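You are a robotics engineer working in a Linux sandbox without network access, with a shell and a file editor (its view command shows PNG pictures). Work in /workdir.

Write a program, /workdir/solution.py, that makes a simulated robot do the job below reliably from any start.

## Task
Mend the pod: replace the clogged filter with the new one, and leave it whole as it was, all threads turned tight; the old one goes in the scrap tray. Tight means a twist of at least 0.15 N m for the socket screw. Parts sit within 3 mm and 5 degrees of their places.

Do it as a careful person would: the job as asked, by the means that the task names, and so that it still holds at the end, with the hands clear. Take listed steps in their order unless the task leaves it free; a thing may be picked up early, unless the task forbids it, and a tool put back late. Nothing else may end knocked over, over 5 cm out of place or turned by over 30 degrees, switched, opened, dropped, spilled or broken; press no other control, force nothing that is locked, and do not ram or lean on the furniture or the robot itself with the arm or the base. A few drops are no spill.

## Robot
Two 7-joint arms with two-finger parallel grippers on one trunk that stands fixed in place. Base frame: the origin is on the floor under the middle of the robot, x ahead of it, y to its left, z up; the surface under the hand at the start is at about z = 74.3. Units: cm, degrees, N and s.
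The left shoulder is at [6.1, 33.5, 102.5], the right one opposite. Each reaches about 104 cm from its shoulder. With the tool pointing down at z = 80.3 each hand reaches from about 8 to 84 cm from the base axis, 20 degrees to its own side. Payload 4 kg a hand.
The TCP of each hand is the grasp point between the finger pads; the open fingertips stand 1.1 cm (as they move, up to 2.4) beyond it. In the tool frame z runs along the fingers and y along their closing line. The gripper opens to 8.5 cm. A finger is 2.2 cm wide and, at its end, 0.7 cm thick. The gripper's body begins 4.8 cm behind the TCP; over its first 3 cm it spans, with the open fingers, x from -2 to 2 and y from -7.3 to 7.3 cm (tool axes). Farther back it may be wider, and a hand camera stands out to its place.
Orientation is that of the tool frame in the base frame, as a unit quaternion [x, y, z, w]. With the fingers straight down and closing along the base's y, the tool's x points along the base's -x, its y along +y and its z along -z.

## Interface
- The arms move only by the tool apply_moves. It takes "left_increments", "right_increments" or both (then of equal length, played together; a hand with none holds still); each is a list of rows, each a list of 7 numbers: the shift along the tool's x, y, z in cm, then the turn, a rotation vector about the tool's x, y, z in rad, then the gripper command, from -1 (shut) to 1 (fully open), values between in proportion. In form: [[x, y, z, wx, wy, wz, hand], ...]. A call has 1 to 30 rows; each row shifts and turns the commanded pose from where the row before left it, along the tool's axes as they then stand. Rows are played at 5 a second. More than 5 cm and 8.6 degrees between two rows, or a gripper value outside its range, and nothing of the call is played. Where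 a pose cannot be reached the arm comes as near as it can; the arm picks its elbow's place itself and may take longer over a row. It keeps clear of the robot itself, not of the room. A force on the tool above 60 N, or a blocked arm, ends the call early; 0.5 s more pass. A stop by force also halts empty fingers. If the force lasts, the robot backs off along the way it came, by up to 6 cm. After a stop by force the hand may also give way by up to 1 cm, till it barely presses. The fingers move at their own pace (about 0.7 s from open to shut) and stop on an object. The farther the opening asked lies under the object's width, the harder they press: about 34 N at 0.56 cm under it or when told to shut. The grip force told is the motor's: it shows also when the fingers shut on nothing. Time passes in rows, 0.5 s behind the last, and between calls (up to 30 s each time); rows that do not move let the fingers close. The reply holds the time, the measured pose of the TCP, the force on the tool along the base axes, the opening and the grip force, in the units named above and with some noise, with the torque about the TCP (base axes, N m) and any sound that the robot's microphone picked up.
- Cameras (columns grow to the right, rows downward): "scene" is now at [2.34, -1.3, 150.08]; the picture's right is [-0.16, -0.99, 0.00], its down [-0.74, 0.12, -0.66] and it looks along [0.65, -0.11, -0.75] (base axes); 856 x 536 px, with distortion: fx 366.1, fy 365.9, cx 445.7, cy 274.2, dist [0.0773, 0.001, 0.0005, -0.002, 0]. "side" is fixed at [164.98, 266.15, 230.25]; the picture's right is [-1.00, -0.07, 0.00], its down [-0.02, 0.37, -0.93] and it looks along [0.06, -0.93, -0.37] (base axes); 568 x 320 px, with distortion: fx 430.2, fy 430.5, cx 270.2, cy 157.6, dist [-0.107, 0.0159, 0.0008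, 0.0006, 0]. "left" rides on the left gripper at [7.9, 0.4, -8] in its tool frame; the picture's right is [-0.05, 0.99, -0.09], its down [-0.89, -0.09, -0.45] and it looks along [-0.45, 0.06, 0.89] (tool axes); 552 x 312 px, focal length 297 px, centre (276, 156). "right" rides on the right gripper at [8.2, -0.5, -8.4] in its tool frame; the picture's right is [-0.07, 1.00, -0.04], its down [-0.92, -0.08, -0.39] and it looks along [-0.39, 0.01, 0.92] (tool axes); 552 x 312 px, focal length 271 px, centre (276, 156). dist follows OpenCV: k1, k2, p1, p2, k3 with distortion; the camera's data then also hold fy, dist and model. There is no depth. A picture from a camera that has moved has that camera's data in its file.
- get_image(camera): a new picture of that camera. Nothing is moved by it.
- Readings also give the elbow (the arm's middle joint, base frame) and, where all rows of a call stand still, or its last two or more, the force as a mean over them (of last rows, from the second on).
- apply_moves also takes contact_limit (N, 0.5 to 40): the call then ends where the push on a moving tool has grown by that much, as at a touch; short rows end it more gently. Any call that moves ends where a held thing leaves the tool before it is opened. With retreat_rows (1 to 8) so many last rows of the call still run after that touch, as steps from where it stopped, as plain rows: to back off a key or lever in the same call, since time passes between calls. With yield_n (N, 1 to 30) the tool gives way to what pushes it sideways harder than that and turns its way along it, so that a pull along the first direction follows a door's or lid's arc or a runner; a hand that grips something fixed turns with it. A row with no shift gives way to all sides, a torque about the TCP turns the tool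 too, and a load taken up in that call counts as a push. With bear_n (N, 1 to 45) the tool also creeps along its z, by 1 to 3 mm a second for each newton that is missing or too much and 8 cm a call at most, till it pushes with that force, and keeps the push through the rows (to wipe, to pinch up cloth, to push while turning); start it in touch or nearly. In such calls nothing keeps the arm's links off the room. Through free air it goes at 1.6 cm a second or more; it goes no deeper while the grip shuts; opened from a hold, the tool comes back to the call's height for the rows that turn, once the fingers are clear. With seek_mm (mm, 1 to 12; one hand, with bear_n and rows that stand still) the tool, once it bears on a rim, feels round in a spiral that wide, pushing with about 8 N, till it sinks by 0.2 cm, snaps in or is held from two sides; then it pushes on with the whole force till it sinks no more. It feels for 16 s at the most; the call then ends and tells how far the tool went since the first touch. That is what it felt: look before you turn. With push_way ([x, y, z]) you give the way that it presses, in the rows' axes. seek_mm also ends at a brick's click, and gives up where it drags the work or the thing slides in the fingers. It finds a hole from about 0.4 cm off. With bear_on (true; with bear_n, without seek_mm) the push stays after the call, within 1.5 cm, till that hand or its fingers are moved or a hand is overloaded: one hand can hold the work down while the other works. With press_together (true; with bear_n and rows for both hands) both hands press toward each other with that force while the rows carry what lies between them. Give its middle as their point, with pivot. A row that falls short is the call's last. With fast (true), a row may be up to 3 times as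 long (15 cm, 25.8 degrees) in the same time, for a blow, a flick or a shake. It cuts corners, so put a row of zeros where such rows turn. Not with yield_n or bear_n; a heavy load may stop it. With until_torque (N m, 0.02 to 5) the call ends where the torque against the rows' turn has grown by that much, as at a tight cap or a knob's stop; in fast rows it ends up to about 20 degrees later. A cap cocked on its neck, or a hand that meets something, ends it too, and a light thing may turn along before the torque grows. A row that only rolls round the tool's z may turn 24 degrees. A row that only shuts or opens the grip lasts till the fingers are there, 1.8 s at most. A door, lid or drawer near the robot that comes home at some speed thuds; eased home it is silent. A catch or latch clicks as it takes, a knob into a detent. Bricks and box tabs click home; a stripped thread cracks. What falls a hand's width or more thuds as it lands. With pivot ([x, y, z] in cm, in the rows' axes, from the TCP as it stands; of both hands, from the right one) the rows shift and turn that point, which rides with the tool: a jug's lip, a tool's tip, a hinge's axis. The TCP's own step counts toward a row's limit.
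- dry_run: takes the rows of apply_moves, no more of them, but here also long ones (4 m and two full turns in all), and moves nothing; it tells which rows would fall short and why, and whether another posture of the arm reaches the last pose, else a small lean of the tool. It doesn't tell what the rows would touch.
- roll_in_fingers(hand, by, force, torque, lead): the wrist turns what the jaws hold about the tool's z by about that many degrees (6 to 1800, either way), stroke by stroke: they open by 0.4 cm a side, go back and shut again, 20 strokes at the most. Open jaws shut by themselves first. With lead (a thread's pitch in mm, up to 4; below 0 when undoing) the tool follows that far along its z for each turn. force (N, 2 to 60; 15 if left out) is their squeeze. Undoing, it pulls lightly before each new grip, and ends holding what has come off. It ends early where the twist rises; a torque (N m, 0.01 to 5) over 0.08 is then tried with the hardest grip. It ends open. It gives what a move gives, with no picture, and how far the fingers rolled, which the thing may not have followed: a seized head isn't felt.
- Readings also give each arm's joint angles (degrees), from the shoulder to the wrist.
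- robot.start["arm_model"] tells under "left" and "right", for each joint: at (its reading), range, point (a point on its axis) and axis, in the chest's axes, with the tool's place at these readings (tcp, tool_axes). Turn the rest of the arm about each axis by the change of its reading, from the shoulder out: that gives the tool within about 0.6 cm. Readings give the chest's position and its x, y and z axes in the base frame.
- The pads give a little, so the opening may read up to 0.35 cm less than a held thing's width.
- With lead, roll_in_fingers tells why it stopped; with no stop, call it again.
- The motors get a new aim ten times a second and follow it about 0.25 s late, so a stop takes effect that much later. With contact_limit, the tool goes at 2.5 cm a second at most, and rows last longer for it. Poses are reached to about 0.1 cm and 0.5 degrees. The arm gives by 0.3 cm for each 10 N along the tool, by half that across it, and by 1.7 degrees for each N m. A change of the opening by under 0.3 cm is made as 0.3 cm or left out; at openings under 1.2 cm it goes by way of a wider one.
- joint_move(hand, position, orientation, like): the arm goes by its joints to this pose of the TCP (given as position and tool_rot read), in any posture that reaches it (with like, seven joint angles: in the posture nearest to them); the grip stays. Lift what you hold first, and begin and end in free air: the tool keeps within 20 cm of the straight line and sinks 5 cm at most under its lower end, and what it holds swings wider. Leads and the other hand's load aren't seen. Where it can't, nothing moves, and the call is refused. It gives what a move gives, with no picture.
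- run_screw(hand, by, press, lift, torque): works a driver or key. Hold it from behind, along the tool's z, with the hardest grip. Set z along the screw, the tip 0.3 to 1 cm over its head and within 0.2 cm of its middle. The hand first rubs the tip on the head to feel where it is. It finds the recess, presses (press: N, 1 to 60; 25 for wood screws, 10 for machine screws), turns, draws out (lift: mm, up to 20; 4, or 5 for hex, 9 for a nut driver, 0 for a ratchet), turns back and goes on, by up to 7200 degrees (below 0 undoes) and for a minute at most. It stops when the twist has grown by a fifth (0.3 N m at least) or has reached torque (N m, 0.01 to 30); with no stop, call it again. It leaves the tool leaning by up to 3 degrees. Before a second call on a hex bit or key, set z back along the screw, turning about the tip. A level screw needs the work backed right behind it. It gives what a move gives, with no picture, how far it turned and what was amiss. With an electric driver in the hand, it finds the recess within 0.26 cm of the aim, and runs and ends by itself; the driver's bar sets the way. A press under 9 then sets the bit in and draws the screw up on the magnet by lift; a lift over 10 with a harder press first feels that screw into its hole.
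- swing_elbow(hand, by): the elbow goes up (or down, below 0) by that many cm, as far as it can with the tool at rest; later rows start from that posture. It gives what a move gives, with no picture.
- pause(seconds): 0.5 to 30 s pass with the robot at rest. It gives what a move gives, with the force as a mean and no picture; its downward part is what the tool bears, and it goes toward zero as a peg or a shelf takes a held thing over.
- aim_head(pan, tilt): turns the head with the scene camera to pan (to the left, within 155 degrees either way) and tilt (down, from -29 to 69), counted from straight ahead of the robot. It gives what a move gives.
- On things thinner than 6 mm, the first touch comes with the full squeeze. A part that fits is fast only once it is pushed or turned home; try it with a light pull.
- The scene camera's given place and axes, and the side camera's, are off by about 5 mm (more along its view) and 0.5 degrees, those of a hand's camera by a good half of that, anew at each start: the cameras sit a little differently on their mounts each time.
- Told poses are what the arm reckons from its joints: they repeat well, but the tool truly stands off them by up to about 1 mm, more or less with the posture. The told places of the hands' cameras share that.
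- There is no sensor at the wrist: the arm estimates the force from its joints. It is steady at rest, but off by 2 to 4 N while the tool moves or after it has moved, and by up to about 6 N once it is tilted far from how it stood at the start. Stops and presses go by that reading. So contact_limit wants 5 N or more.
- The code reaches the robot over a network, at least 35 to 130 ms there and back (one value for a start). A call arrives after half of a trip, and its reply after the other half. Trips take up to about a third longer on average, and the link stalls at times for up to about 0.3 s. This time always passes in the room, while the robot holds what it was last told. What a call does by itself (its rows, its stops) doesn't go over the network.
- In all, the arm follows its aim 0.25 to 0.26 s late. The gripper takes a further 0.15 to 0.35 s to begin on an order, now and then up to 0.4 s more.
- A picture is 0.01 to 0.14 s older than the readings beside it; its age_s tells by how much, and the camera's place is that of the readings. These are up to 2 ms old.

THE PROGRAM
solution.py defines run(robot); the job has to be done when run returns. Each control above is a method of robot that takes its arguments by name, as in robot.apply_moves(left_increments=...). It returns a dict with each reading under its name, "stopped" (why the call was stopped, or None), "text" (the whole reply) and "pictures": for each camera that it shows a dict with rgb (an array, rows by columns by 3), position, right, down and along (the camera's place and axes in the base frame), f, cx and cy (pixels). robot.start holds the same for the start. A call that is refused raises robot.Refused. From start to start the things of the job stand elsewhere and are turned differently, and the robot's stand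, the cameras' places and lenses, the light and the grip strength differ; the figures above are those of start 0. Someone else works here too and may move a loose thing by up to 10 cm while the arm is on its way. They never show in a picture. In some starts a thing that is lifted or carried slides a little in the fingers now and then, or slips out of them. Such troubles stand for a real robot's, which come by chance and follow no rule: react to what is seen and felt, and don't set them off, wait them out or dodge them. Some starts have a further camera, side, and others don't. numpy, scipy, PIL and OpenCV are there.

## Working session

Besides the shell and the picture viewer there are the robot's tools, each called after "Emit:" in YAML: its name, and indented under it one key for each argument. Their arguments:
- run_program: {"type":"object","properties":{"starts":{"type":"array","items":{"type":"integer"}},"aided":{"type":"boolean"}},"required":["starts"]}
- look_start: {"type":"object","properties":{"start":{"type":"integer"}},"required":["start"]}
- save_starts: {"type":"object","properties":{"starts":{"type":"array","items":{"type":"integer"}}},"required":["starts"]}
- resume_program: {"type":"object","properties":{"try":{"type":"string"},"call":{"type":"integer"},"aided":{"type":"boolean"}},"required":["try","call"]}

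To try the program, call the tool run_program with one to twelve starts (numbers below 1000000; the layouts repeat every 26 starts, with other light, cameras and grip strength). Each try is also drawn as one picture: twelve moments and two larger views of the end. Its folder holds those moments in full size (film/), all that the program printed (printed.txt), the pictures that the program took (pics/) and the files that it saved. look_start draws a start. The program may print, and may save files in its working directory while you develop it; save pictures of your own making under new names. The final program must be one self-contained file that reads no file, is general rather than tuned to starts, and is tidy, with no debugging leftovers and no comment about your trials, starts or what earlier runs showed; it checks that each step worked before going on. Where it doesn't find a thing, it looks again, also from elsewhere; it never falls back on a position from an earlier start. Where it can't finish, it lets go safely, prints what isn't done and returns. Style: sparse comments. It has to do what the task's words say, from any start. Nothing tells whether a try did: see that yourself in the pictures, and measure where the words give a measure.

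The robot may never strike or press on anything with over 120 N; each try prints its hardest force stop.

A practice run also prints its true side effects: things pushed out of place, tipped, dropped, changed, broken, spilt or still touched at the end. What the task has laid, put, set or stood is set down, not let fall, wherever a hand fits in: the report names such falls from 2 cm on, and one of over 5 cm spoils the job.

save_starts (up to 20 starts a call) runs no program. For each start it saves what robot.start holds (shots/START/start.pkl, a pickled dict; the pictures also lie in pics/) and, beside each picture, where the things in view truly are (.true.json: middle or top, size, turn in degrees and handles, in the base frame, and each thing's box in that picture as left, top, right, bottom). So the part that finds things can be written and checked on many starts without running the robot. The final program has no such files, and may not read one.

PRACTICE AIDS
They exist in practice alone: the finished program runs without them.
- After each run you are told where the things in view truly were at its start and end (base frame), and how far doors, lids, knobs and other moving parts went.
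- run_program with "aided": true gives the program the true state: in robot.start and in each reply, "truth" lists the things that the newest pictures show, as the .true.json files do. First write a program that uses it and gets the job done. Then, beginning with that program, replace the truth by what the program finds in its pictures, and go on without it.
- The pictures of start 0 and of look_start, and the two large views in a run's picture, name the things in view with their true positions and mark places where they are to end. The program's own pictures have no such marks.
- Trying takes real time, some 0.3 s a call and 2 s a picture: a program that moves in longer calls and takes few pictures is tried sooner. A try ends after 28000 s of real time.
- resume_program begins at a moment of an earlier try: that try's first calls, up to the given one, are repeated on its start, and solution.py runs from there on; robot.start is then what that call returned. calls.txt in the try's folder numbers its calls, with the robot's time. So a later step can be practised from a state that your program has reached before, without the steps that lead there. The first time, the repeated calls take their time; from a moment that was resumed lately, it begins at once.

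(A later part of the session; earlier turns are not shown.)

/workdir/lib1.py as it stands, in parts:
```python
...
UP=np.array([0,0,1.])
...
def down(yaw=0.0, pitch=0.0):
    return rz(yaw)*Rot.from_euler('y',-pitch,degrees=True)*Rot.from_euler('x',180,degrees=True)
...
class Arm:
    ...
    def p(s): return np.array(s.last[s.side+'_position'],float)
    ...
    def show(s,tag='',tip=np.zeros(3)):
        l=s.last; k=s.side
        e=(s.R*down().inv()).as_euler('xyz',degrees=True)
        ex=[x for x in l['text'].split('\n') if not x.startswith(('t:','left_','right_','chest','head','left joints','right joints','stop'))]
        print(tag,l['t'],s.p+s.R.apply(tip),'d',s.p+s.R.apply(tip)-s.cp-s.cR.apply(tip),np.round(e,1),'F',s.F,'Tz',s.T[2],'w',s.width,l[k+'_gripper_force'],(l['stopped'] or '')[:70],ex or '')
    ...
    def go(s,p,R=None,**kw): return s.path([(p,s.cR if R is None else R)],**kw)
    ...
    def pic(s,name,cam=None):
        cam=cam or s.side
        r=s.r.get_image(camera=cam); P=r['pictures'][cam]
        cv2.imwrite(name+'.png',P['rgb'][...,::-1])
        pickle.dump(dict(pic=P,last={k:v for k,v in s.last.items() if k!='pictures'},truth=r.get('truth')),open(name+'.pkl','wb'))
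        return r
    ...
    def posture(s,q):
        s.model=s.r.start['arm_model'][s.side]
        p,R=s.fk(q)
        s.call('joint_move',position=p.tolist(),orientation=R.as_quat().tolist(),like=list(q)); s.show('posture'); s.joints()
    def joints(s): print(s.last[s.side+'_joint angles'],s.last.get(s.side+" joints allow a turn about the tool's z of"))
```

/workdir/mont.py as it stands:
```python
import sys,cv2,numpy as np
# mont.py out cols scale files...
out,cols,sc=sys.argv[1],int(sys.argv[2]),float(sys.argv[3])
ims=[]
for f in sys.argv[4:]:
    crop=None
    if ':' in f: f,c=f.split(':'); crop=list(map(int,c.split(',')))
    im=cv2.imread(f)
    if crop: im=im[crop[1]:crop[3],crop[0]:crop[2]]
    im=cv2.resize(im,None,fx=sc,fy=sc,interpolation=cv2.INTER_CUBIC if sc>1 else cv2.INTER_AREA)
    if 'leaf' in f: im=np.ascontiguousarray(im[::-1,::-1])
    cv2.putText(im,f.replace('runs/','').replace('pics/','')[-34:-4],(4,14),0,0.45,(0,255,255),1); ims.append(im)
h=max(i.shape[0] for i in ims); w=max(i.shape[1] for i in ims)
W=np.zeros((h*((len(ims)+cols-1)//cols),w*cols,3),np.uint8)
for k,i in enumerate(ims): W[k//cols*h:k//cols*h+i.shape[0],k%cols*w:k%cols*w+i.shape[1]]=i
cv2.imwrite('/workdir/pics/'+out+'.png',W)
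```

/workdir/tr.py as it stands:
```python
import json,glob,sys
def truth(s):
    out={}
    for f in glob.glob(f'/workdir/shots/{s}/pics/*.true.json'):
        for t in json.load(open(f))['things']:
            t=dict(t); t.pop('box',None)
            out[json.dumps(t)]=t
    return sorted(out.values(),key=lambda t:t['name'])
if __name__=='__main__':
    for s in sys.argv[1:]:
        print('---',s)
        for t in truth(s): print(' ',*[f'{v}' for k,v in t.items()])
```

```bash
cd /workdir; d=$(ls -d runs/* | tail -1); grep -v '71.5, -3.0' $d/printed.txt | sed 's/ None \[\]//' | sed -n 5,52p
```

```text
 24.6 [74.36 20.97 85.41] d [ 0.04 -0.07  0.  ] [  0.3 -35.   -8.1] F [ 0.6 -0.5  1.7] Tz 0.12 w 2.2 40.7  
   TRUE tee handle hex key [74.6, 21.0, 92.5] -98.0 0 [86.8, 98.2]
[50.6, 54.1, 15.8, 46.5, 9.8, 51.8, -40.7] [230.0, -150.0]
[20.5, 56.8, -26.8, 44.1, 2.2, 52.9, 36.9] [150.0, -230.0]
   TRUE tee handle hex key [69.8, -15.4, 88.1] -158.0 0 [82.4, 93.8]
over 33.0 [ 69.73 -15.5   82.35] d [ 0.08 -0.   -0.05] [  0.2 -35.1 -67.9] F [1.1 0.3 0. ] Tz 0.01 w 2.2 40.7  
in 34.6 [ 69.7  -15.56  81.87] d [ 0.05 -0.06  0.62] [  0.1 -35.2 -67.9] F [0.  1.9 7.3] Tz -0.07 w 2.2 40.5  
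spiral 40.2 [ 69.63 -15.6   81.46] d [-0.02 -0.1   0.21] [ -0.3 -35.  -68. ] F [-2.  -0.6  3.1] Tz 0.15 w 2.2 40.7  
turned 42.6 [ 69.63 -15.49  81.42] d [-0.02  0.01  0.17] [  0.1 -34.9  -8.1] F [-0.1  2.6  2.6] Tz -0.3 w 2.2 40.9  
[20.2, 58.2, -26.3, 48.0, 1.7, 47.9, 38.0] [160.0, -240.0]
in 46.9 [ 69.68 -15.56  81.84] d [ 0.03 -0.06  0.59] [ -0.1 -35.1 -67.9] F [0.2 0.9 7.5] Tz 0.1 w 2.2 40.3  
spiral 52.6 [ 69.67 -15.57  81.47] d [ 0.02 -0.07  0.22] [  0.1 -35.1 -68. ] F [-0.8 -0.3  2. ] Tz -0.03 w 2.2 40.7  
turned 55.0 [ 69.65 -15.45  81.44] d [-0.    0.05  0.19] [  0.3 -35.1  -8.2] F [-0.9  3.6  3.2] Tz -0.4 w 2.2 40.6  
[20.2, 58.3, -26.2, 48.0, 1.1, 47.9, 38.7] [160.0, -240.0]
in 59.3 [ 69.67 -15.56  81.86] d [ 0.02 -0.06  0.61] [  0.2 -35.1 -68. ] F [-1.3  0.5  7.2] Tz 0.13 w 2.2 40.3  
spiral 64.9 [ 69.67 -15.57  81.53] d [ 0.02 -0.07  0.28] [  0.  -35.1 -67.9] F [0.2 2.  3.7] Tz 0.03 w 2.2 41.1  
turned 67.3 [ 69.66 -15.44  81.47] d [0.01 0.06 0.22] [  0.3 -35.   -7.9] F [0.4 2.  3.1] Tz -0.25 w 2.2 40.6  
[52.7, 56.2, 20.9, 49.3, 4.7, 47.9, -39.5] [240.0, -160.0]
   TRUE socket screw [69.6, -15.5, 80.9] 80.0 0 [79.9, 82.0]
   TRUE tee handle hex key [69.6, -15.5, 88.0] -98.0 0 [82.3, 93.8]
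in 70.2 [ 69.66 -15.45  81.46] d [0.01 0.05 0.21] [ -0.  -35.2  -7.8] F [1.5 1.4 2.9] Tz 0.01 w 2.2 41.1  
   -23 [-0.1  -0.2  -0.18] [1.1 0.7 2.5]
   -38 [-0.08 -0.1  -0.22] [1.5 1.5 2.8]
   -53 [-0.23 -0.23 -0.17] [0.9 1.8 3.7]
   -68 [-0.17 -0.13  0.07] [ 0.8 -0.6  4.2]
   TRUE socket screw [69.6, -15.5, 80.9] 25.0 0 [79.8, 81.9]
   TRUE tee handle hex key [69.6, -15.5, 88.1] -98.0 0 [82.4, 93.8]
in 79.2 [ 69.67 -15.45  81.45] d [0.02 0.05 0.2 ] [  0.  -35.1  -8.1] F [2.2 2.2 3.9] Tz -0.18 w 2.2 40.9  
   -23 [-0.1  -0.29 -0.08] [1.2 0.2 1.8]
   -38 [-0.06 -0.29 -0.01] [ 1.  -0.8  3.3]
   -53 [-0.59 -0.4  -0.12] [1.1 1.8 1.7]
   -68 [-0.36 -0.08 -0.04] [ 1.3 -1.2  3.6]
   TRUE socket screw [69.6, -15.5, 80.9] -35.0 0 [79.8, 81.9]
   TRUE tee handle hex key [69.6, -15.4, 88.1] -98.0 0 [82.4, 93.8]
in 88.4 [ 69.66 -15.42  81.42] d [0.01 0.08 0.17] [  0.  -35.2  -8.1] F [1.1 1.  3.7] Tz 0.01 w 2.2 40.4  
   -23 [-0.24 -0.1  -0.15] [1.8 1.  3.9]
   -38 [-0.26 -0.08 -0.15] [1.  0.4 3.4]
   -53 [-0.19 -0.21 -0.02] [ 2.7 -2.4  3.2]
   -68 [-0.3  -0.47  0.26] [ 0.4 -2.8  2.2]
   TRUE socket screw [69.6, -15.5, 80.8] -97.0 0 [79.8, 81.9]
   TRUE tee handle hex key [69.6, -15.4, 88.1] -98.0 0 [82.3, 93.8]
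in 97.7 [ 69.67 -15.45  81.42] d [0.02 0.05 0.17] [ -0.1 -35.1  -7.9] F [1.5 0.1 2.5] Tz -0.07 w 2.2 40.9  
   -23 [-0.06 -0.31  0.29] [ 1.3 -1.6  3. ]
   -38 [-0.3  -0.51  0.44] [ 1.1 -0.8  1.3]
   -53 [-0.14 -0.27  0.7 ] [ 0.9 -1.   2.1]
   -68 [-0.47 -0.38  1.24] [-1.2 -1.7  1.1]
   TRUE socket screw [69.6, -15.5, 80.8] -153.0 0 [79.8, 81.9]
   TRUE tee handle hex key [69.6, -15.3, 88.0] -98.0 0 [82.3, 93.8]
```

```bash
cd /workdir; python3 - <<'E'
from tr import truth
import pickle
T={}
for s in range(16):
    t=truth(s); g=lambda n:[x for x in t if x['name']==n][0]
    d=pickle.load(open(f'shots/{s}/start.pkl','rb'))
    tray=g('scrap tray')
    T[tuple(g('suction plate')['centre'])]=dict(yaw=g('suction plate')['yaw'],key=g('tee handle hex key')['centre'],fil=g('new filter')['centre'],tray=tray.get('top') or tray['centre'],z=g('new filter')['foot_top_z'][0])
open('solution.py','w').write(open('lib1.py').read()+f'T={T}\n'+'''
def run(robot):
    P=[t for t in robot.start['truth'] if t['name']=='suction plate'][0]['centre']; t=T[tuple(P)]; z=t['z']; yaw=t['yaw']+90
    L=Arm(robot,'left'); Rr=Arm(robot,'right')
    for A,sg in((L,-1),(Rr,-1)):
        C=robot.start['pictures'][A.side]; A.cam=A.R.inv().apply(np.array(C['position'])-A.p); A.ax=A.R.inv().apply(np.array(C['along'])-0.1*np.array(C['down']))
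        try: A.posture([30*sg,5,0,88,0,87,0])
        except robot.Refused as e:
            print('REFUSED',e); A.posture([0,2,0,90,0,88,0]); A.posture([30*sg,5,0,88,0,87,0])
    L.pic('scene','scene')
    def look(A,name,tg,dist,y,lean):
        sh=np.array([6,33 if A.side=='left' else -33,102.5]); tg=np.array(tg); d=tg-sh; d[2]=0; ax=np.cross(d/np.linalg.norm(d),UP)
        for l in range(lean,70,5):
            R=Rot.from_rotvec(ax*l,degrees=True)*down(y); p=tg-R.apply(A.cam+dist*A.ax)
            if np.linalg.norm(p-R.apply([0,0,30.95])-sh)<71: break
        p[2]=max(p[2],z+12.5)
        A.go(p,R,step=4.5); A.show(name); A.joints(); A.pic(name); return l
    c=[P[0],P[1],z+7.5]
    l=look(L,'pod0',c,27,yaw,10); look(L,'pod1',c,16,yaw,0); look(L,'pod2',c,21,yaw+80,0); look(L,'pod3',c,19,yaw,l+25); look(L,'pod4',c,21,yaw-100,0)
    L.go(L.cp+UP*3-[4,0,0]); L.go([55,25,z+22],down(0,10))
    k=np.array(t['key']); look(L,'rack0',[k[0],k[1]-4,z+7],25,yaw,25); look(L,'rack1',[k[0],k[1],z+10],17,yaw,0)
    L.go([55,25,z+22],down(0,10))
    f=t['fil']; A=L if f[1]>-10 else Rr
    if A is Rr: L.posture([-30,5,0,88,0,87,0])
    look(A,'fil0',[f[0],f[1],z+2],32,0,25); look(A,'fil1',[f[0],f[1],z+2],22,0,25)
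    A.go(A.cp+UP*5-[8,0,0]); L.posture([-30,5,0,88,0,87,0])
    look(Rr,'tray0',t['tray'],32,15,25)
    Rr.go([50,-25,z+15],down(0),w=0); Rr.go([50,-25,z+3.5]); Rr.posture([-30,5,0,88,0,87,0])
    L.go([50,35,z+3.5],down(0),w=0); L.go([50,35,z],contact_limit=6,step=0.15); print('TOUCH',z,L.p[2]-2.42)
''')
E
```

```text
(no output)
```

Emit:
run_program:
  starts: [1,10]
  aided: true

```text
start 1: the program ran to its end; ended at 68 s after 33 calls; force stops 0; side effects: none; picture: runs/015_start1/film.png
truly, at the start (base frame, cm): new filter middle [59.8, 8.7, 75.5], turned -35.0 degrees; suction plate middle [67.3, 20.3, 81.9], turned -82.0 degrees; socket screw middle [66.4, 26.5, 80.8], turned -82.0 degrees; socket screw middle [68.2, 14.0, 80.8], turned -82.0 degrees; scrap tray top [65.8, -14.7, 74.4], turned -69.0 degrees; tee handle hex key middle [62.6, 50.4, 80.3], turned -82.0 degrees; scrap tray middle [65.8, -14.7, 75.6], turned -69.0 degrees
truly, at the end (base frame, cm): new filter middle [59.8, 8.7, 75.5], turned -35.0 degrees; suction plate middle [67.3, 20.3, 81.9], turned -82.0 degrees; socket screw middle [66.4, 26.5, 80.8], turned -82.0 degrees; socket screw middle [68.2, 14.0, 80.8], turned -82.0 degrees; scrap tray top [65.8, -14.7, 74.4], turned -69.0 degrees; tee handle hex key middle [62.6, 50.4, 80.3], turned -82.0 degrees
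posture 7.7 [ 36.45  50.41 111.74] d [0. 0. 0.] [ 0.  0. 30.] F [-1.2 -1.3 -0.3] Tz 0.08 w 8.53 0.1  
[-25.1, 4.9, 5.3, 88.2, -0.4, 86.9, 0.5] None
posture 15.7 [ 36.44 -50.44 111.82] d [0. 0. 0.] [  0.1  -0.1 -30.3] F [ 1.7 -0.3  0.2] Tz 0.09 w 8.53 0.1  
[-25.3, 4.8, 5.4, 88.2, -0.5, 86.9, 0.5] None
pod0 19.1 [64.45 21.08 98.84] d [-0.1   0.1   0.13] [-3.4 -9.6  8.5] F [-2.4  1.9  0. ] Tz -0.15 w 8.53 0.1  
[4.4, 35.3, -13.1, 69.7, 8.9, 65.8, -25.6] [230.0, -180.0]
pod1 21.1 [64.29 19.67 88.46] d [-0.05 -0.02  0.09] [ 0.1 -0.1  8. ] F [-1.7 -0.2 -1.3] Tz -0.07 w 8.53 0.1  
[7.5, 47.5, -11.4, 65.1, 9.2, 68.1, -26.8] [230.0, -180.0]
pod2 24.0 [67.29 18.76 93.23] d [-0.04  0.01  0.05] [-0.2  0.1 87.9] F [-2.8 -0.3 -0.4] Tz 0.04 w 8.53 0.0  
[15.3, 49.2, 6.1, 51.4, -4.8, 79.4, -98.4] [300.0, -90.0]
pod3 27.0 [59.98 20.89 88.45] d [-0.09 -0.05  0.09] [-13.4 -33.   11.8] F [-0.9  1.  -0.3] Tz -0.14 w 8.53 0.1  
[14.8, 27.9, 2.5, 117.8, 29.0, -1.1, -49.9] [280.0, -330.0]
pod4 30.5 [67.17 21.82 93.22] d [-0.1  -0.03  0.04] [ -0.2  -0.2 -91.9] F [-0.6 -0.8  0.1] Tz -0.1 w 8.53 0.0  
[-8.0, 57.2, -53.3, 51.9, 42.2, 86.5, 60.8] [120.0, -260.0]
rack0 37.1 [55.82 44.76 94.9 ] d [-0.07 -0.08 -0.01] [  2.2 -25.2   7.6] F [-0.2  1.4 -1.2] Tz -0.1 w 8.53 0.0  
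[-40.2, 22.5, -35.3, 108.9, 29.2, 29.6, -20.9] [230.0, -240.0]
rack1 39.5 [59.88 49.83 91.8 ] d [-0.05 -0.03 -0.04] [-0.1 -0.1  8.1] F [-1.9  0.3  0.7] Tz 0.07 w 8.53 0.1  
[-34.3, 44.9, -33.8, 70.7, 24.4, 71.3, -7.5] [200.0, -220.0]
fil0 43.9 [52.83 12.82 96.74] d [ 0.03  0.05 -0.05] [-10.8 -22.5   2.2] F [-2.6 -0.1 -0.1] Tz -0.04 w 8.53 0.0  
[-6.1, 21.4, -38.3, 106.9, 26.7, 33.4, -46.9] [260.0, -210.0]
fil1 46.0 [53.77 10.86 86.99] d [-0.01  0.07  0.01] [-10.7 -22.7   2.2] F [-1.9 -0.4 -0.8] Tz 0.07 w 8.53 0.1  
[8.8, 30.5, -22.5, 112.4, 42.5, 18.0, -64.3] [270.0, -210.0]
posture 51.5 [ 36.47  50.48 111.82] d [0. 0. 0.] [ 0.1 -0.3 30. ] F [-0.6 -0.8  0.2] Tz 0.08 w 8.53 0.0  
[-32.4, 5.0, -2.6, 88.1, 0.2, 86.7, -0.2] None
tray0 54.8 [ 59.36 -17.2   95.21] d [-0.17 -0.03 -0.14] [  0.9 -24.8  15. ] F [-0.8  0.  -0.1] Tz 0.07 w 8.53 0.1  
[3.8, 24.7, -17.1, 100.6, 14.1, 31.4, -13.2] [230.0, -230.0]
posture 62.2 [ 36.48 -50.36 111.79] d [0. 0. 0.] [ -0.    0.1 -29.9] F [ 0.9 -0.8  0.8] Tz 0.05 w 0.0 46.9  
[-28.3, 5.0, 1.8, 88.0, -0.2, 87.0, 0.2] None
TOUCH 74.0 74.01

start 10: the program ran to its end; ended at 65 s after 33 calls; force stops 0; side effects: none; picture: runs/015_start10/film.png
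truly, at the start (base frame, cm): new filter middle [64.3, 1.4, 75.6], turned 146.0 degrees; suction plate middle [70.6, -9.2, 81.9], turned -98.0 degrees; socket screw middle [71.5, -3.0, 80.8], turned -98.0 degrees; socket screw middle [69.6, -15.5, 80.8], turned -98.0 degrees; scrap tray top [58.1, -42.1, 74.5], turned -119.0 degrees; tee handle hex key middle [74.6, 21.0, 80.4], turned -98.0 degrees; scrap tray middle [58.1, -42.1, 75.6], turned -119.0 degrees
truly, at the end (base frame, cm): new filter middle [64.3, 1.4, 75.6], turned 146.0 degrees; suction plate middle [70.6, -9.2, 81.9], turned -98.0 degrees; socket screw middle [71.5, -3.0, 80.8], turned -98.0 degrees; socket screw middle [69.6, -15.5, 80.8], turned -98.0 degrees; scrap tray top [58.1, -42.1, 74.5], turned -119.0 degrees; tee handle hex key middle [74.6, 21.0, 80.4], turned -98.0 degrees; scrap tray middle [58.1, -42.1, 75.6], turned -119.0 degrees
posture 7.8 [ 36.42  50.39 111.85] d [0. 0. 0.] [-0.1  0.1 29.8] F [ 2.   0.3 -0.5] Tz -0.01 w 8.51 0.0  
[-26.9, 5.0, 3.6, 87.9, -0.5, 87.2, 0.7] None
posture 16.4 [ 36.45 -50.44 111.82] d [0. 0. 0.] [ -0.1  -0.1 -30. ] F [-1.6  2.2 -0.5] Tz -0.06 w 8.51 0.2  
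[-33.9, 5.1, -4.5, 87.9, 0.5, 86.9, -0.6] None
pod0 20.2 [67.78 -5.62 98.18] d [ 0.19  0.11 -0.17] [ -6.1 -13.5  -7. ] F [-0.2 -0.5  1. ] Tz -0.04 w 8.51 0.1  
[27.3, 53.9, -16.5, 36.2, 14.7, 76.3, -29.4] [210.0, -160.0]
pod1 21.7 [66.9  -7.43 87.76] d [ 0.23  0.16 -0.12] [-4.1 -9.  -7.5] F [0.6 1.  0.2] Tz -0.03 w 8.51 0.1  
[28.7, 61.9, -17.4, 37.6, 16.6, 72.1, -31.8] [220.0, -150.0]
pod2 24.7 [67.15 -8.47 92.55] d [ 0.26  0.18 -0.19] [-14.5   3.5  71.6] F [ 0.8 -1.1 -0.5] Tz 0.07 w 8.51 0.0  
[33.5, 55.7, -2.6, 41.2, 3.1, 68.2, -107.5] [300.0, -80.0]
pod3 27.8 [64.09 -4.9  87.55] d [ 0.26  0.16 -0.12] [-19.6 -35.7  -1.6] F [-1.7 -0.5  0.7] Tz 0.13 w 8.51 0.0  
[30.4, 41.6, -4.2, 95.1, 37.8, 4.2, -61.5] [270.0, -220.0]
pod4 31.3 [69.39 -6.25 92.82] d [ 0.12  0.21 -0.13] [  14.7   -3.6 -108.4] F [ 0.9 -1.1  0.7] Tz -0.07 w 8.51 0.0  
[18.9, 63.7, -52.5, 37.4, 49.4, 76.5, 59.9] [120.0, -250.0]
rack0 37.5 [68.51 19.62 94.88] d [ 0.18  0.14 -0.13] [ -2.5 -24.9  -7.2] F [-0.2  3.3  0.9] Tz -0.21 w 8.51 0.1  
[-9.7, 38.6, -37.0, 83.7, 35.6, 42.5, -30.3] [220.0, -210.0]
rack1 39.3 [72.09 22.12 91.88] d [ 0.12  0.14 -0.07] [ 0.  -0.3 -7.9] F [-0.4  0.3  1.5] Tz 0.11 w 8.51 0.1  
[1.1, 60.2, -31.5, 36.2, 27.1, 87.5, -11.2] [190.0, -170.0]
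fil0 43.2 [58.53  7.33 96.5 ] d [ 0.28  0.07 -0.15] [-12.3 -21.9   2.4] F [2.9 0.5 2.5] Tz -0.12 w 8.51 0.1  
[3.2, 29.9, -33.6, 93.7, 27.8, 38.1, -48.2] [250.0, -200.0]
fil1 44.6 [58.89  4.8  86.76] d [ 0.23  0.07 -0.18] [-12.4 -21.9   2.4] F [0.1 0.8 1.7] Tz -0.04 w 8.51 0.1  
[13.3, 37.8, -22.5, 98.4, 35.2, 24.3, -58.0] [260.0, -200.0]
posture 50.2 [ 36.39  50.39 111.85] d [0. 0. 0.] [ 0.4  0.  29.8] F [-0.4  0.1 -0.4] Tz -0.04 w 8.51 0.1  
[-32.6, 5.0, -3.2, 87.9, 0.6, 87.0, -0.4] None
tray0 52.2 [ 51.95 -38.39  95.6 ] d [-0.11  0.12  0.05] [-10.9 -22.3  16.9] F [ 1.1 -2.3  0.1] Tz 0.16 w 8.51 0.1  
[-18.2, 13.2, -15.0, 116.4, 12.8, 26.8, 8.7] [260.0, -220.0]
posture 59.1 [ 36.35 -50.39 111.81] d [0. 0. 0.] [  0.   0. -30.] F [-0.6  1.2 -1.6] Tz -0.25 w 0.0 33.1  
[-27.0, 4.8, 3.4, 88.2, -0.3, 87.0, 0.4] None
TOUCH 74.1 74.08
```

```bash
cd /workdir; python3 - <<'E'
s=open('solution.py').read()
s=s.replace("def run(robot):\n","def run(robot):\n    import sys; sys.stdout=open('log.txt','w',buffering=1)\n")
open('solution.py','w').write(s)
E
```

```text
(no output)
```

Emit:
run_program:
  starts: [0,2,3,4,5,7,9,11,12,13,14,15]
  aided: true

```text
start 0: the program ran to its end; ended at 61 s after 34 calls; force stops 0; side effects: none; picture: runs/016_start0/film.png
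truly, at the start (base frame, cm): new filter middle [67.8, -27.1, 75.8], turned -43.0 degrees; suction plate middle [69.9, -2.7, 82.1], turned -100.0 degrees; socket screw middle [71.0, 3.5, 81.0], turned -100.0 degrees; socket screw middle [68.8, -8.9, 81.0], turned -100.0 degrees; scrap tray top [58.6, -19.1, 74.7], turned 148.0 degrees; scrap tray middle [58.6, -19.1, 75.7], turned 148.0 degrees; tee handle hex key middle [74.6, 27.4, 80.6], turned -100.0 degrees
truly, at the end (base frame, cm): new filter middle [67.8, -27.1, 75.8], turned -43.0 degrees; suction plate middle [69.9, -2.7, 82.1], turned -100.0 degrees; socket screw middle [71.0, 3.5, 81.0], turned -100.0 degrees; socket screw middle [68.8, -8.9, 81.0], turned -100.0 degrees; scrap tray top [58.6, -19.1, 74.7], turned 148.0 degrees; tee handle hex key middle [74.6, 27.4, 80.6], turned -100.0 degrees

start 2: the program ran to its end; ended at 66 s after 33 calls; force stops 0; side effects: none; picture: runs/016_start2/film.png
truly, at the start (base frame, cm): new filter middle [79.1, -7.3, 76.2], turned 169.0 degrees; suction plate middle [68.0, 16.4, 82.5], turned -75.0 degrees; socket screw middle [66.4, 22.5, 81.4], turned -75.0 degrees; socket screw middle [69.6, 10.3, 81.4], turned -75.0 degrees; scrap tray top [68.5, -17.6, 75.1], turned -71.0 degrees; tee handle hex key middle [59.8, 45.8, 81.0], turned -75.0 degrees; scrap tray middle [68.5, -17.6, 76.2], turned -71.0 degrees
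truly, at the end (base frame, cm): new filter middle [79.1, -7.3, 76.2], turned 169.0 degrees; suction plate middle [68.0, 16.4, 82.5], turned -75.0 degrees; socket screw middle [66.4, 22.5, 81.4], turned -75.0 degrees; socket screw middle [69.6, 10.3, 81.4], turned -75.0 degrees; scrap tray top [68.5, -17.6, 75.1], turned -71.0 degrees; tee handle hex key middle [59.8, 45.8, 81.0], turned -75.0 degrees; vacuum pod leaflet middle [88.9, 30.9, 88.3], turned -76.0 degrees

start 3: the program ran to its end; ended at 67 s after 34 calls; force stops 0; side effects: none; picture: runs/016_start3/film.png
truly, at the start (base frame, cm): new filter middle [69.1, -10.5, 75.7], turned -29.0 degrees; suction plate middle [66.4, 15.2, 82.1], turned -82.0 degrees; socket screw middle [65.6, 21.4, 81.0], turned -82.0 degrees; socket screw middle [67.2, 8.9, 81.0], turned -82.0 degrees; scrap tray top [56.5, -6.4, 74.6], turned -88.0 degrees; tee handle hex key middle [61.9, 45.3, 80.5], turned -82.0 degrees; scrap tray middle [56.5, -6.4, 75.7], turned -88.0 degrees
truly, at the end (base frame, cm): new filter middle [69.1, -10.5, 75.7], turned -29.0 degrees; suction plate middle [66.4, 15.2, 82.1], turned -82.0 degrees; socket screw middle [65.6, 21.4, 81.0], turned -82.0 degrees; socket screw middle [67.2, 8.9, 81.0], turned -82.0 degrees; scrap tray top [56.5, -6.4, 74.6], turned -88.0 degrees; tee handle hex key middle [61.9, 45.3, 80.5], turned -82.0 degrees; scrap tray middle [56.5, -6.4, 75.7], turned -88.0 degrees

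start 4: the program ran to its end; ended at 68 s after 33 calls; force stops 0; side effects: none; picture: runs/016_start4/film.png
truly, at the start (base frame, cm): new filter middle [53.7, 17.2, 75.6], turned 99.0 degrees; touch valve middle [67.8, 22.1, 82.5], turned -83.0 degrees; suction plate middle [67.8, 22.1, 81.9], turned -83.0 degrees; socket screw middle [67.0, 28.3, 80.8], turned -83.0 degrees; socket screw middle [68.6, 15.8, 80.8], turned -83.0 degrees; scrap tray top [83.6, -0.2, 74.5], turned -8.0 degrees; tee handle hex key middle [63.4, 52.3, 80.4], turned -83.0 degrees
truly, at the end (base frame, cm): new filter middle [53.7, 17.2, 75.6], turned 99.0 degrees; suction plate middle [67.8, 22.1, 81.9], turned -83.0 degrees; scrap tray top [83.6, -0.2, 74.5], turned -8.0 degrees; tee handle hex key middle [63.4, 52.3, 80.4], turned -83.0 degrees; vacuum pod leaflet middle [90.2, 37.2, 88.1], turned -90.0 degrees

start 5: the program ran to its end; ended at 68 s after 33 calls; force stops 0; side effects: none; picture: runs/016_start5/film.png
truly, at the start (base frame, cm): new filter middle [71.4, 29.8, 75.8], turned -138.0 degrees; suction plate middle [70.9, 13.7, 82.1], turned -80.0 degrees; socket screw middle [69.7, 19.9, 81.0], turned -80.0 degrees; socket screw middle [72.0, 7.5, 81.0], turned -80.0 degrees; scrap tray top [73.8, -19.4, 74.7], turned -95.0 degrees; tee handle hex key middle [65.0, 43.6, 80.6], turned -80.0 degrees; scrap tray middle [73.8, -19.4, 75.8], turned -95.0 degrees
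truly, at the end (base frame, cm): new filter middle [71.4, 29.8, 75.8], turned -138.0 degrees; suction plate middle [70.9, 13.7, 82.1], turned -80.0 degrees; socket screw middle [69.7, 19.9, 81.0], turned -80.0 degrees; socket screw middle [72.0, 7.5, 81.0], turned -80.0 degrees; scrap tray top [73.8, -19.4, 74.7], turned -95.0 degrees; tee handle hex key middle [65.0, 43.6, 80.6], turned -80.0 degrees

start 7: the program ran to its end; ended at 63 s after 33 calls; force stops 0; side effects: none; picture: runs/016_start7/film.png
truly, at the start (base frame, cm): new filter middle [71.7, 27.9, 75.1], turned 160.0 degrees; suction plate middle [66.9, 15.1, 81.4], turned -80.0 degrees; socket screw middle [65.8, 21.3, 80.3], turned -80.0 degrees; socket screw middle [68.0, 8.9, 80.3], turned -80.0 degrees; scrap tray top [69.9, -20.4, 74.0], turned -106.0 degrees; tee handle hex key middle [61.1, 45.1, 79.9], turned -80.0 degrees; scrap tray middle [69.9, -20.4, 75.1], turned -106.0 degrees
truly, at the end (base frame, cm): new filter middle [71.7, 27.9, 75.1], turned 160.0 degrees; touch valve middle [66.9, 15.1, 82.0], turned -80.0 degrees; suction plate middle [66.9, 15.1, 81.4], turned -80.0 degrees; socket screw middle [65.8, 21.3, 80.3], turned -80.0 degrees; socket screw middle [68.0, 8.9, 80.3], turned -80.0 degrees; scrap tray top [69.9, -20.4, 74.0], turned -106.0 degrees; tee handle hex key middle [61.1, 45.1, 79.9], turned -80.0 degrees

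start 9: the program ran to its end; ended at 64 s after 33 calls; force stops 0; side effects: none; picture: runs/016_start9/film.png
truly, at the start (base frame, cm): new filter middle [75.4, 12.7, 75.4], turned 131.0 degrees; suction plate middle [68.4, -3.3, 81.7], turned -95.0 degrees; socket screw middle [68.9, 3.0, 80.6], turned -95.0 degrees; socket screw middle [67.9, -9.6, 80.6], turned -95.0 degrees; scrap tray top [68.3, -26.5, 74.3], turned -69.0 degrees; tee handle hex key middle [70.4, 27.2, 80.2], turned -95.0 degrees; scrap tray middle [68.3, -26.5, 75.3], turned -69.0 degrees
truly, at the end (base frame, cm): new filter middle [75.4, 12.7, 75.4], turned 131.0 degrees; suction plate middle [68.4, -3.3, 81.7], turned -95.0 degrees; socket screw middle [68.9, 3.0, 80.6], turned -95.0 degrees; socket screw middle [67.9, -9.6, 80.6], turned -95.0 degrees; scrap tray top [68.3, -26.5, 74.3], turned -69.0 degrees; tee handle hex key middle [70.4, 27.2, 80.2], turned -95.0 degrees

start 11: the program ran to its end; ended at 69 s after 33 calls; force stops 0; side effects: none; picture: runs/016_start11/film.png
truly, at the start (base frame, cm): new filter middle [76.3, 19.4, 75.8], turned -56.0 degrees; suction plate middle [70.0, 16.6, 82.2], turned -84.0 degrees; socket screw middle [69.4, 22.9, 81.1], turned -84.0 degrees; socket screw middle [70.6, 10.3, 81.1], turned -84.0 degrees; scrap tray top [67.3, -16.3, 74.7], turned -66.0 degrees; tee handle hex key middle [66.5, 46.9, 80.6], turned -84.0 degrees; scrap tray middle [67.3, -16.3, 75.8], turned -66.0 degrees
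truly, at the end (base frame, cm): new filter middle [76.3, 19.4, 75.8], turned -56.0 degrees; touch valve middle [70.0, 16.6, 82.8], turned -84.0 degrees; suction plate middle [70.0, 16.6, 82.2], turned -84.0 degrees; socket screw middle [69.4, 22.9, 81.1], turned -84.0 degrees; socket screw middle [70.6, 10.3, 81.1], turned -84.0 degrees; scrap tray top [67.3, -16.3, 74.7], turned -66.0 degrees; tee handle hex key middle [66.5, 46.9, 80.6], turned -84.0 degrees

start 12: the program ran to its end; ended at 71 s after 33 calls; force stops 0; side effects: none; picture: runs/016_start12/film.png
truly, at the start (base frame, cm): new filter middle [61.0, -4.9, 76.4], turned 66.0 degrees; suction plate middle [67.3, 13.7, 82.7], turned -83.0 degrees; socket screw middle [66.5, 20.0, 81.6], turned -83.0 degrees; socket screw middle [68.2, 7.5, 81.6], turned -83.0 degrees; scrap tray top [67.4, -20.4, 75.3], turned -125.0 degrees; tee handle hex key middle [62.9, 43.9, 81.2], turned -83.0 degrees; scrap tray middle [67.4, -20.4, 76.5], turned -125.0 degrees; vacuum pod leaflet middle [86.3, 25.5, 87.4], turned -94.0 degrees
truly, at the end (base frame, cm): new filter middle [61.0, -4.9, 76.4], turned 66.0 degrees; suction plate middle [67.3, 13.7, 82.7], turned -83.0 degrees; socket screw middle [66.5, 20.0, 81.6], turned -83.0 degrees; socket screw middle [68.2, 7.5, 81.6], turned -83.0 degrees; scrap tray top [67.4, -20.4, 75.3], turned -125.0 degrees; tee handle hex key middle [62.9, 43.9, 81.2], turned -83.0 degrees; vacuum pod leaflet middle [86.3, 25.5, 87.4], turned -94.0 degrees

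start 13: the program ran to its end; ended at 66 s after 33 calls; force stops 0; side effects: none; picture: runs/016_start13/film.png
truly, at the start (base frame, cm): new filter middle [81.6, 17.0, 76.1], turned 172.0 degrees; suction plate middle [71.2, 26.5, 82.5], turned -76.0 degrees; socket screw middle [69.7, 32.6, 81.4], turned -76.0 degrees; socket screw middle [72.7, 20.4, 81.4], turned -76.0 degrees; scrap tray top [56.5, 10.4, 75.1], turned -139.0 degrees; tee handle hex key middle [63.4, 56.0, 80.9], turned -76.0 degrees; scrap tray middle [56.5, 10.4, 76.2], turned -139.0 degrees
truly, at the end (base frame, cm): new filter middle [81.6, 17.0, 76.1], turned 172.0 degrees; suction plate middle [71.2, 26.5, 82.5], turned -76.0 degrees; socket screw middle [69.7, 32.6, 81.4], turned -76.0 degrees; socket screw middle [72.7, 20.4, 81.4], turned -76.0 degrees; scrap tray top [56.5, 10.4, 75.1], turned -139.0 degrees; scrap tray middle [56.5, 10.4, 76.2], turned -139.0 degrees; tee handle hex key middle [63.4, 56.0, 80.9], turned -76.0 degrees

start 14: the program ran to its end; ended at 66 s after 33 calls; force stops 0; side effects: none; picture: runs/016_start14/film.png
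truly, at the start (base frame, cm): new filter middle [71.8, 25.8, 75.4], turned -16.0 degrees; suction plate middle [64.2, 23.2, 81.7], turned -81.0 degrees; socket screw middle [63.3, 29.5, 80.6], turned -81.0 degrees; socket screw middle [65.2, 17.0, 80.6], turned -81.0 degrees; scrap tray top [73.4, 0.7, 74.3], turned -122.0 degrees; tee handle hex key middle [59.2, 53.3, 80.2], turned -81.0 degrees
truly, at the end (base frame, cm): new filter middle [71.8, 25.8, 75.4], turned -16.0 degrees; touch valve middle [64.2, 23.2, 82.3], turned -81.0 degrees; suction plate middle [64.2, 23.2, 81.7], turned -81.0 degrees; socket screw middle [63.3, 29.5, 80.6], turned -81.0 degrees; socket screw middle [65.2, 17.0, 80.6], turned -81.0 degrees; scrap tray top [73.4, 0.7, 74.3], turned -122.0 degrees; tee handle hex key middle [59.2, 53.3, 80.2], turned -81.0 degrees; scrap tray middle [73.4, 0.7, 75.5], turned -122.0 degrees

start 15: the program ran to its end; ended at 72 s after 33 calls; force stops 0; side effects: none; picture: runs/016_start15/film.png
truly, at the start (base frame, cm): new filter middle [72.1, 47.3, 75.0], turned 167.0 degrees; suction plate middle [66.2, 27.3, 81.4], turned -83.0 degrees; socket screw middle [65.5, 33.6, 80.3], turned -83.0 degrees; socket screw middle [67.0, 21.0, 80.3], turned -83.0 degrees; scrap tray top [53.8, 11.8, 74.0], turned 71.0 degrees; tee handle hex key middle [62.1, 57.5, 79.8], turned -83.0 degrees; scrap tray middle [53.8, 11.8, 75.2], turned 71.0 degrees
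truly, at the end (base frame, cm): new filter middle [72.1, 47.3, 75.0], turned 167.0 degrees; suction plate middle [66.2, 27.3, 81.4], turned -83.0 degrees; socket screw middle [65.5, 33.6, 80.3], turned -83.0 degrees; scrap tray top [53.8, 11.8, 74.0], turned 71.0 degrees; scrap tray middle [53.8, 11.8, 75.2], turned 71.0 degrees; tee handle hex key middle [62.1, 57.5, 79.8], turned -83.0 degrees; vacuum pod leaflet middle [93.6, 43.7, 87.5], turned -80.0 degrees
```

```bash
cd /workdir; grep -h 'TOUCH\|REFUSED\|reach\|stopped' runs/016*/log.txt | cut -c1-200; cd runs; python3 ../mont.py a 4 0.9 016_start{3,11,13,14}/{pod0,pod3,rack0,fil0}.png
```

```text
TOUCH 74.3 74.27
TOUCH 74.3 74.28
TOUCH 74.9 74.84
TOUCH 74.6 74.78999999999999
TOUCH 73.9 73.86
TOUCH 73.5 73.52
TOUCH 74.7 74.64
TOUCH 74.2 74.24
TOUCH 74.1 74.07
TOUCH 74.3 74.27
TOUCH 73.6 73.6
TOUCH 73.9 73.87
```

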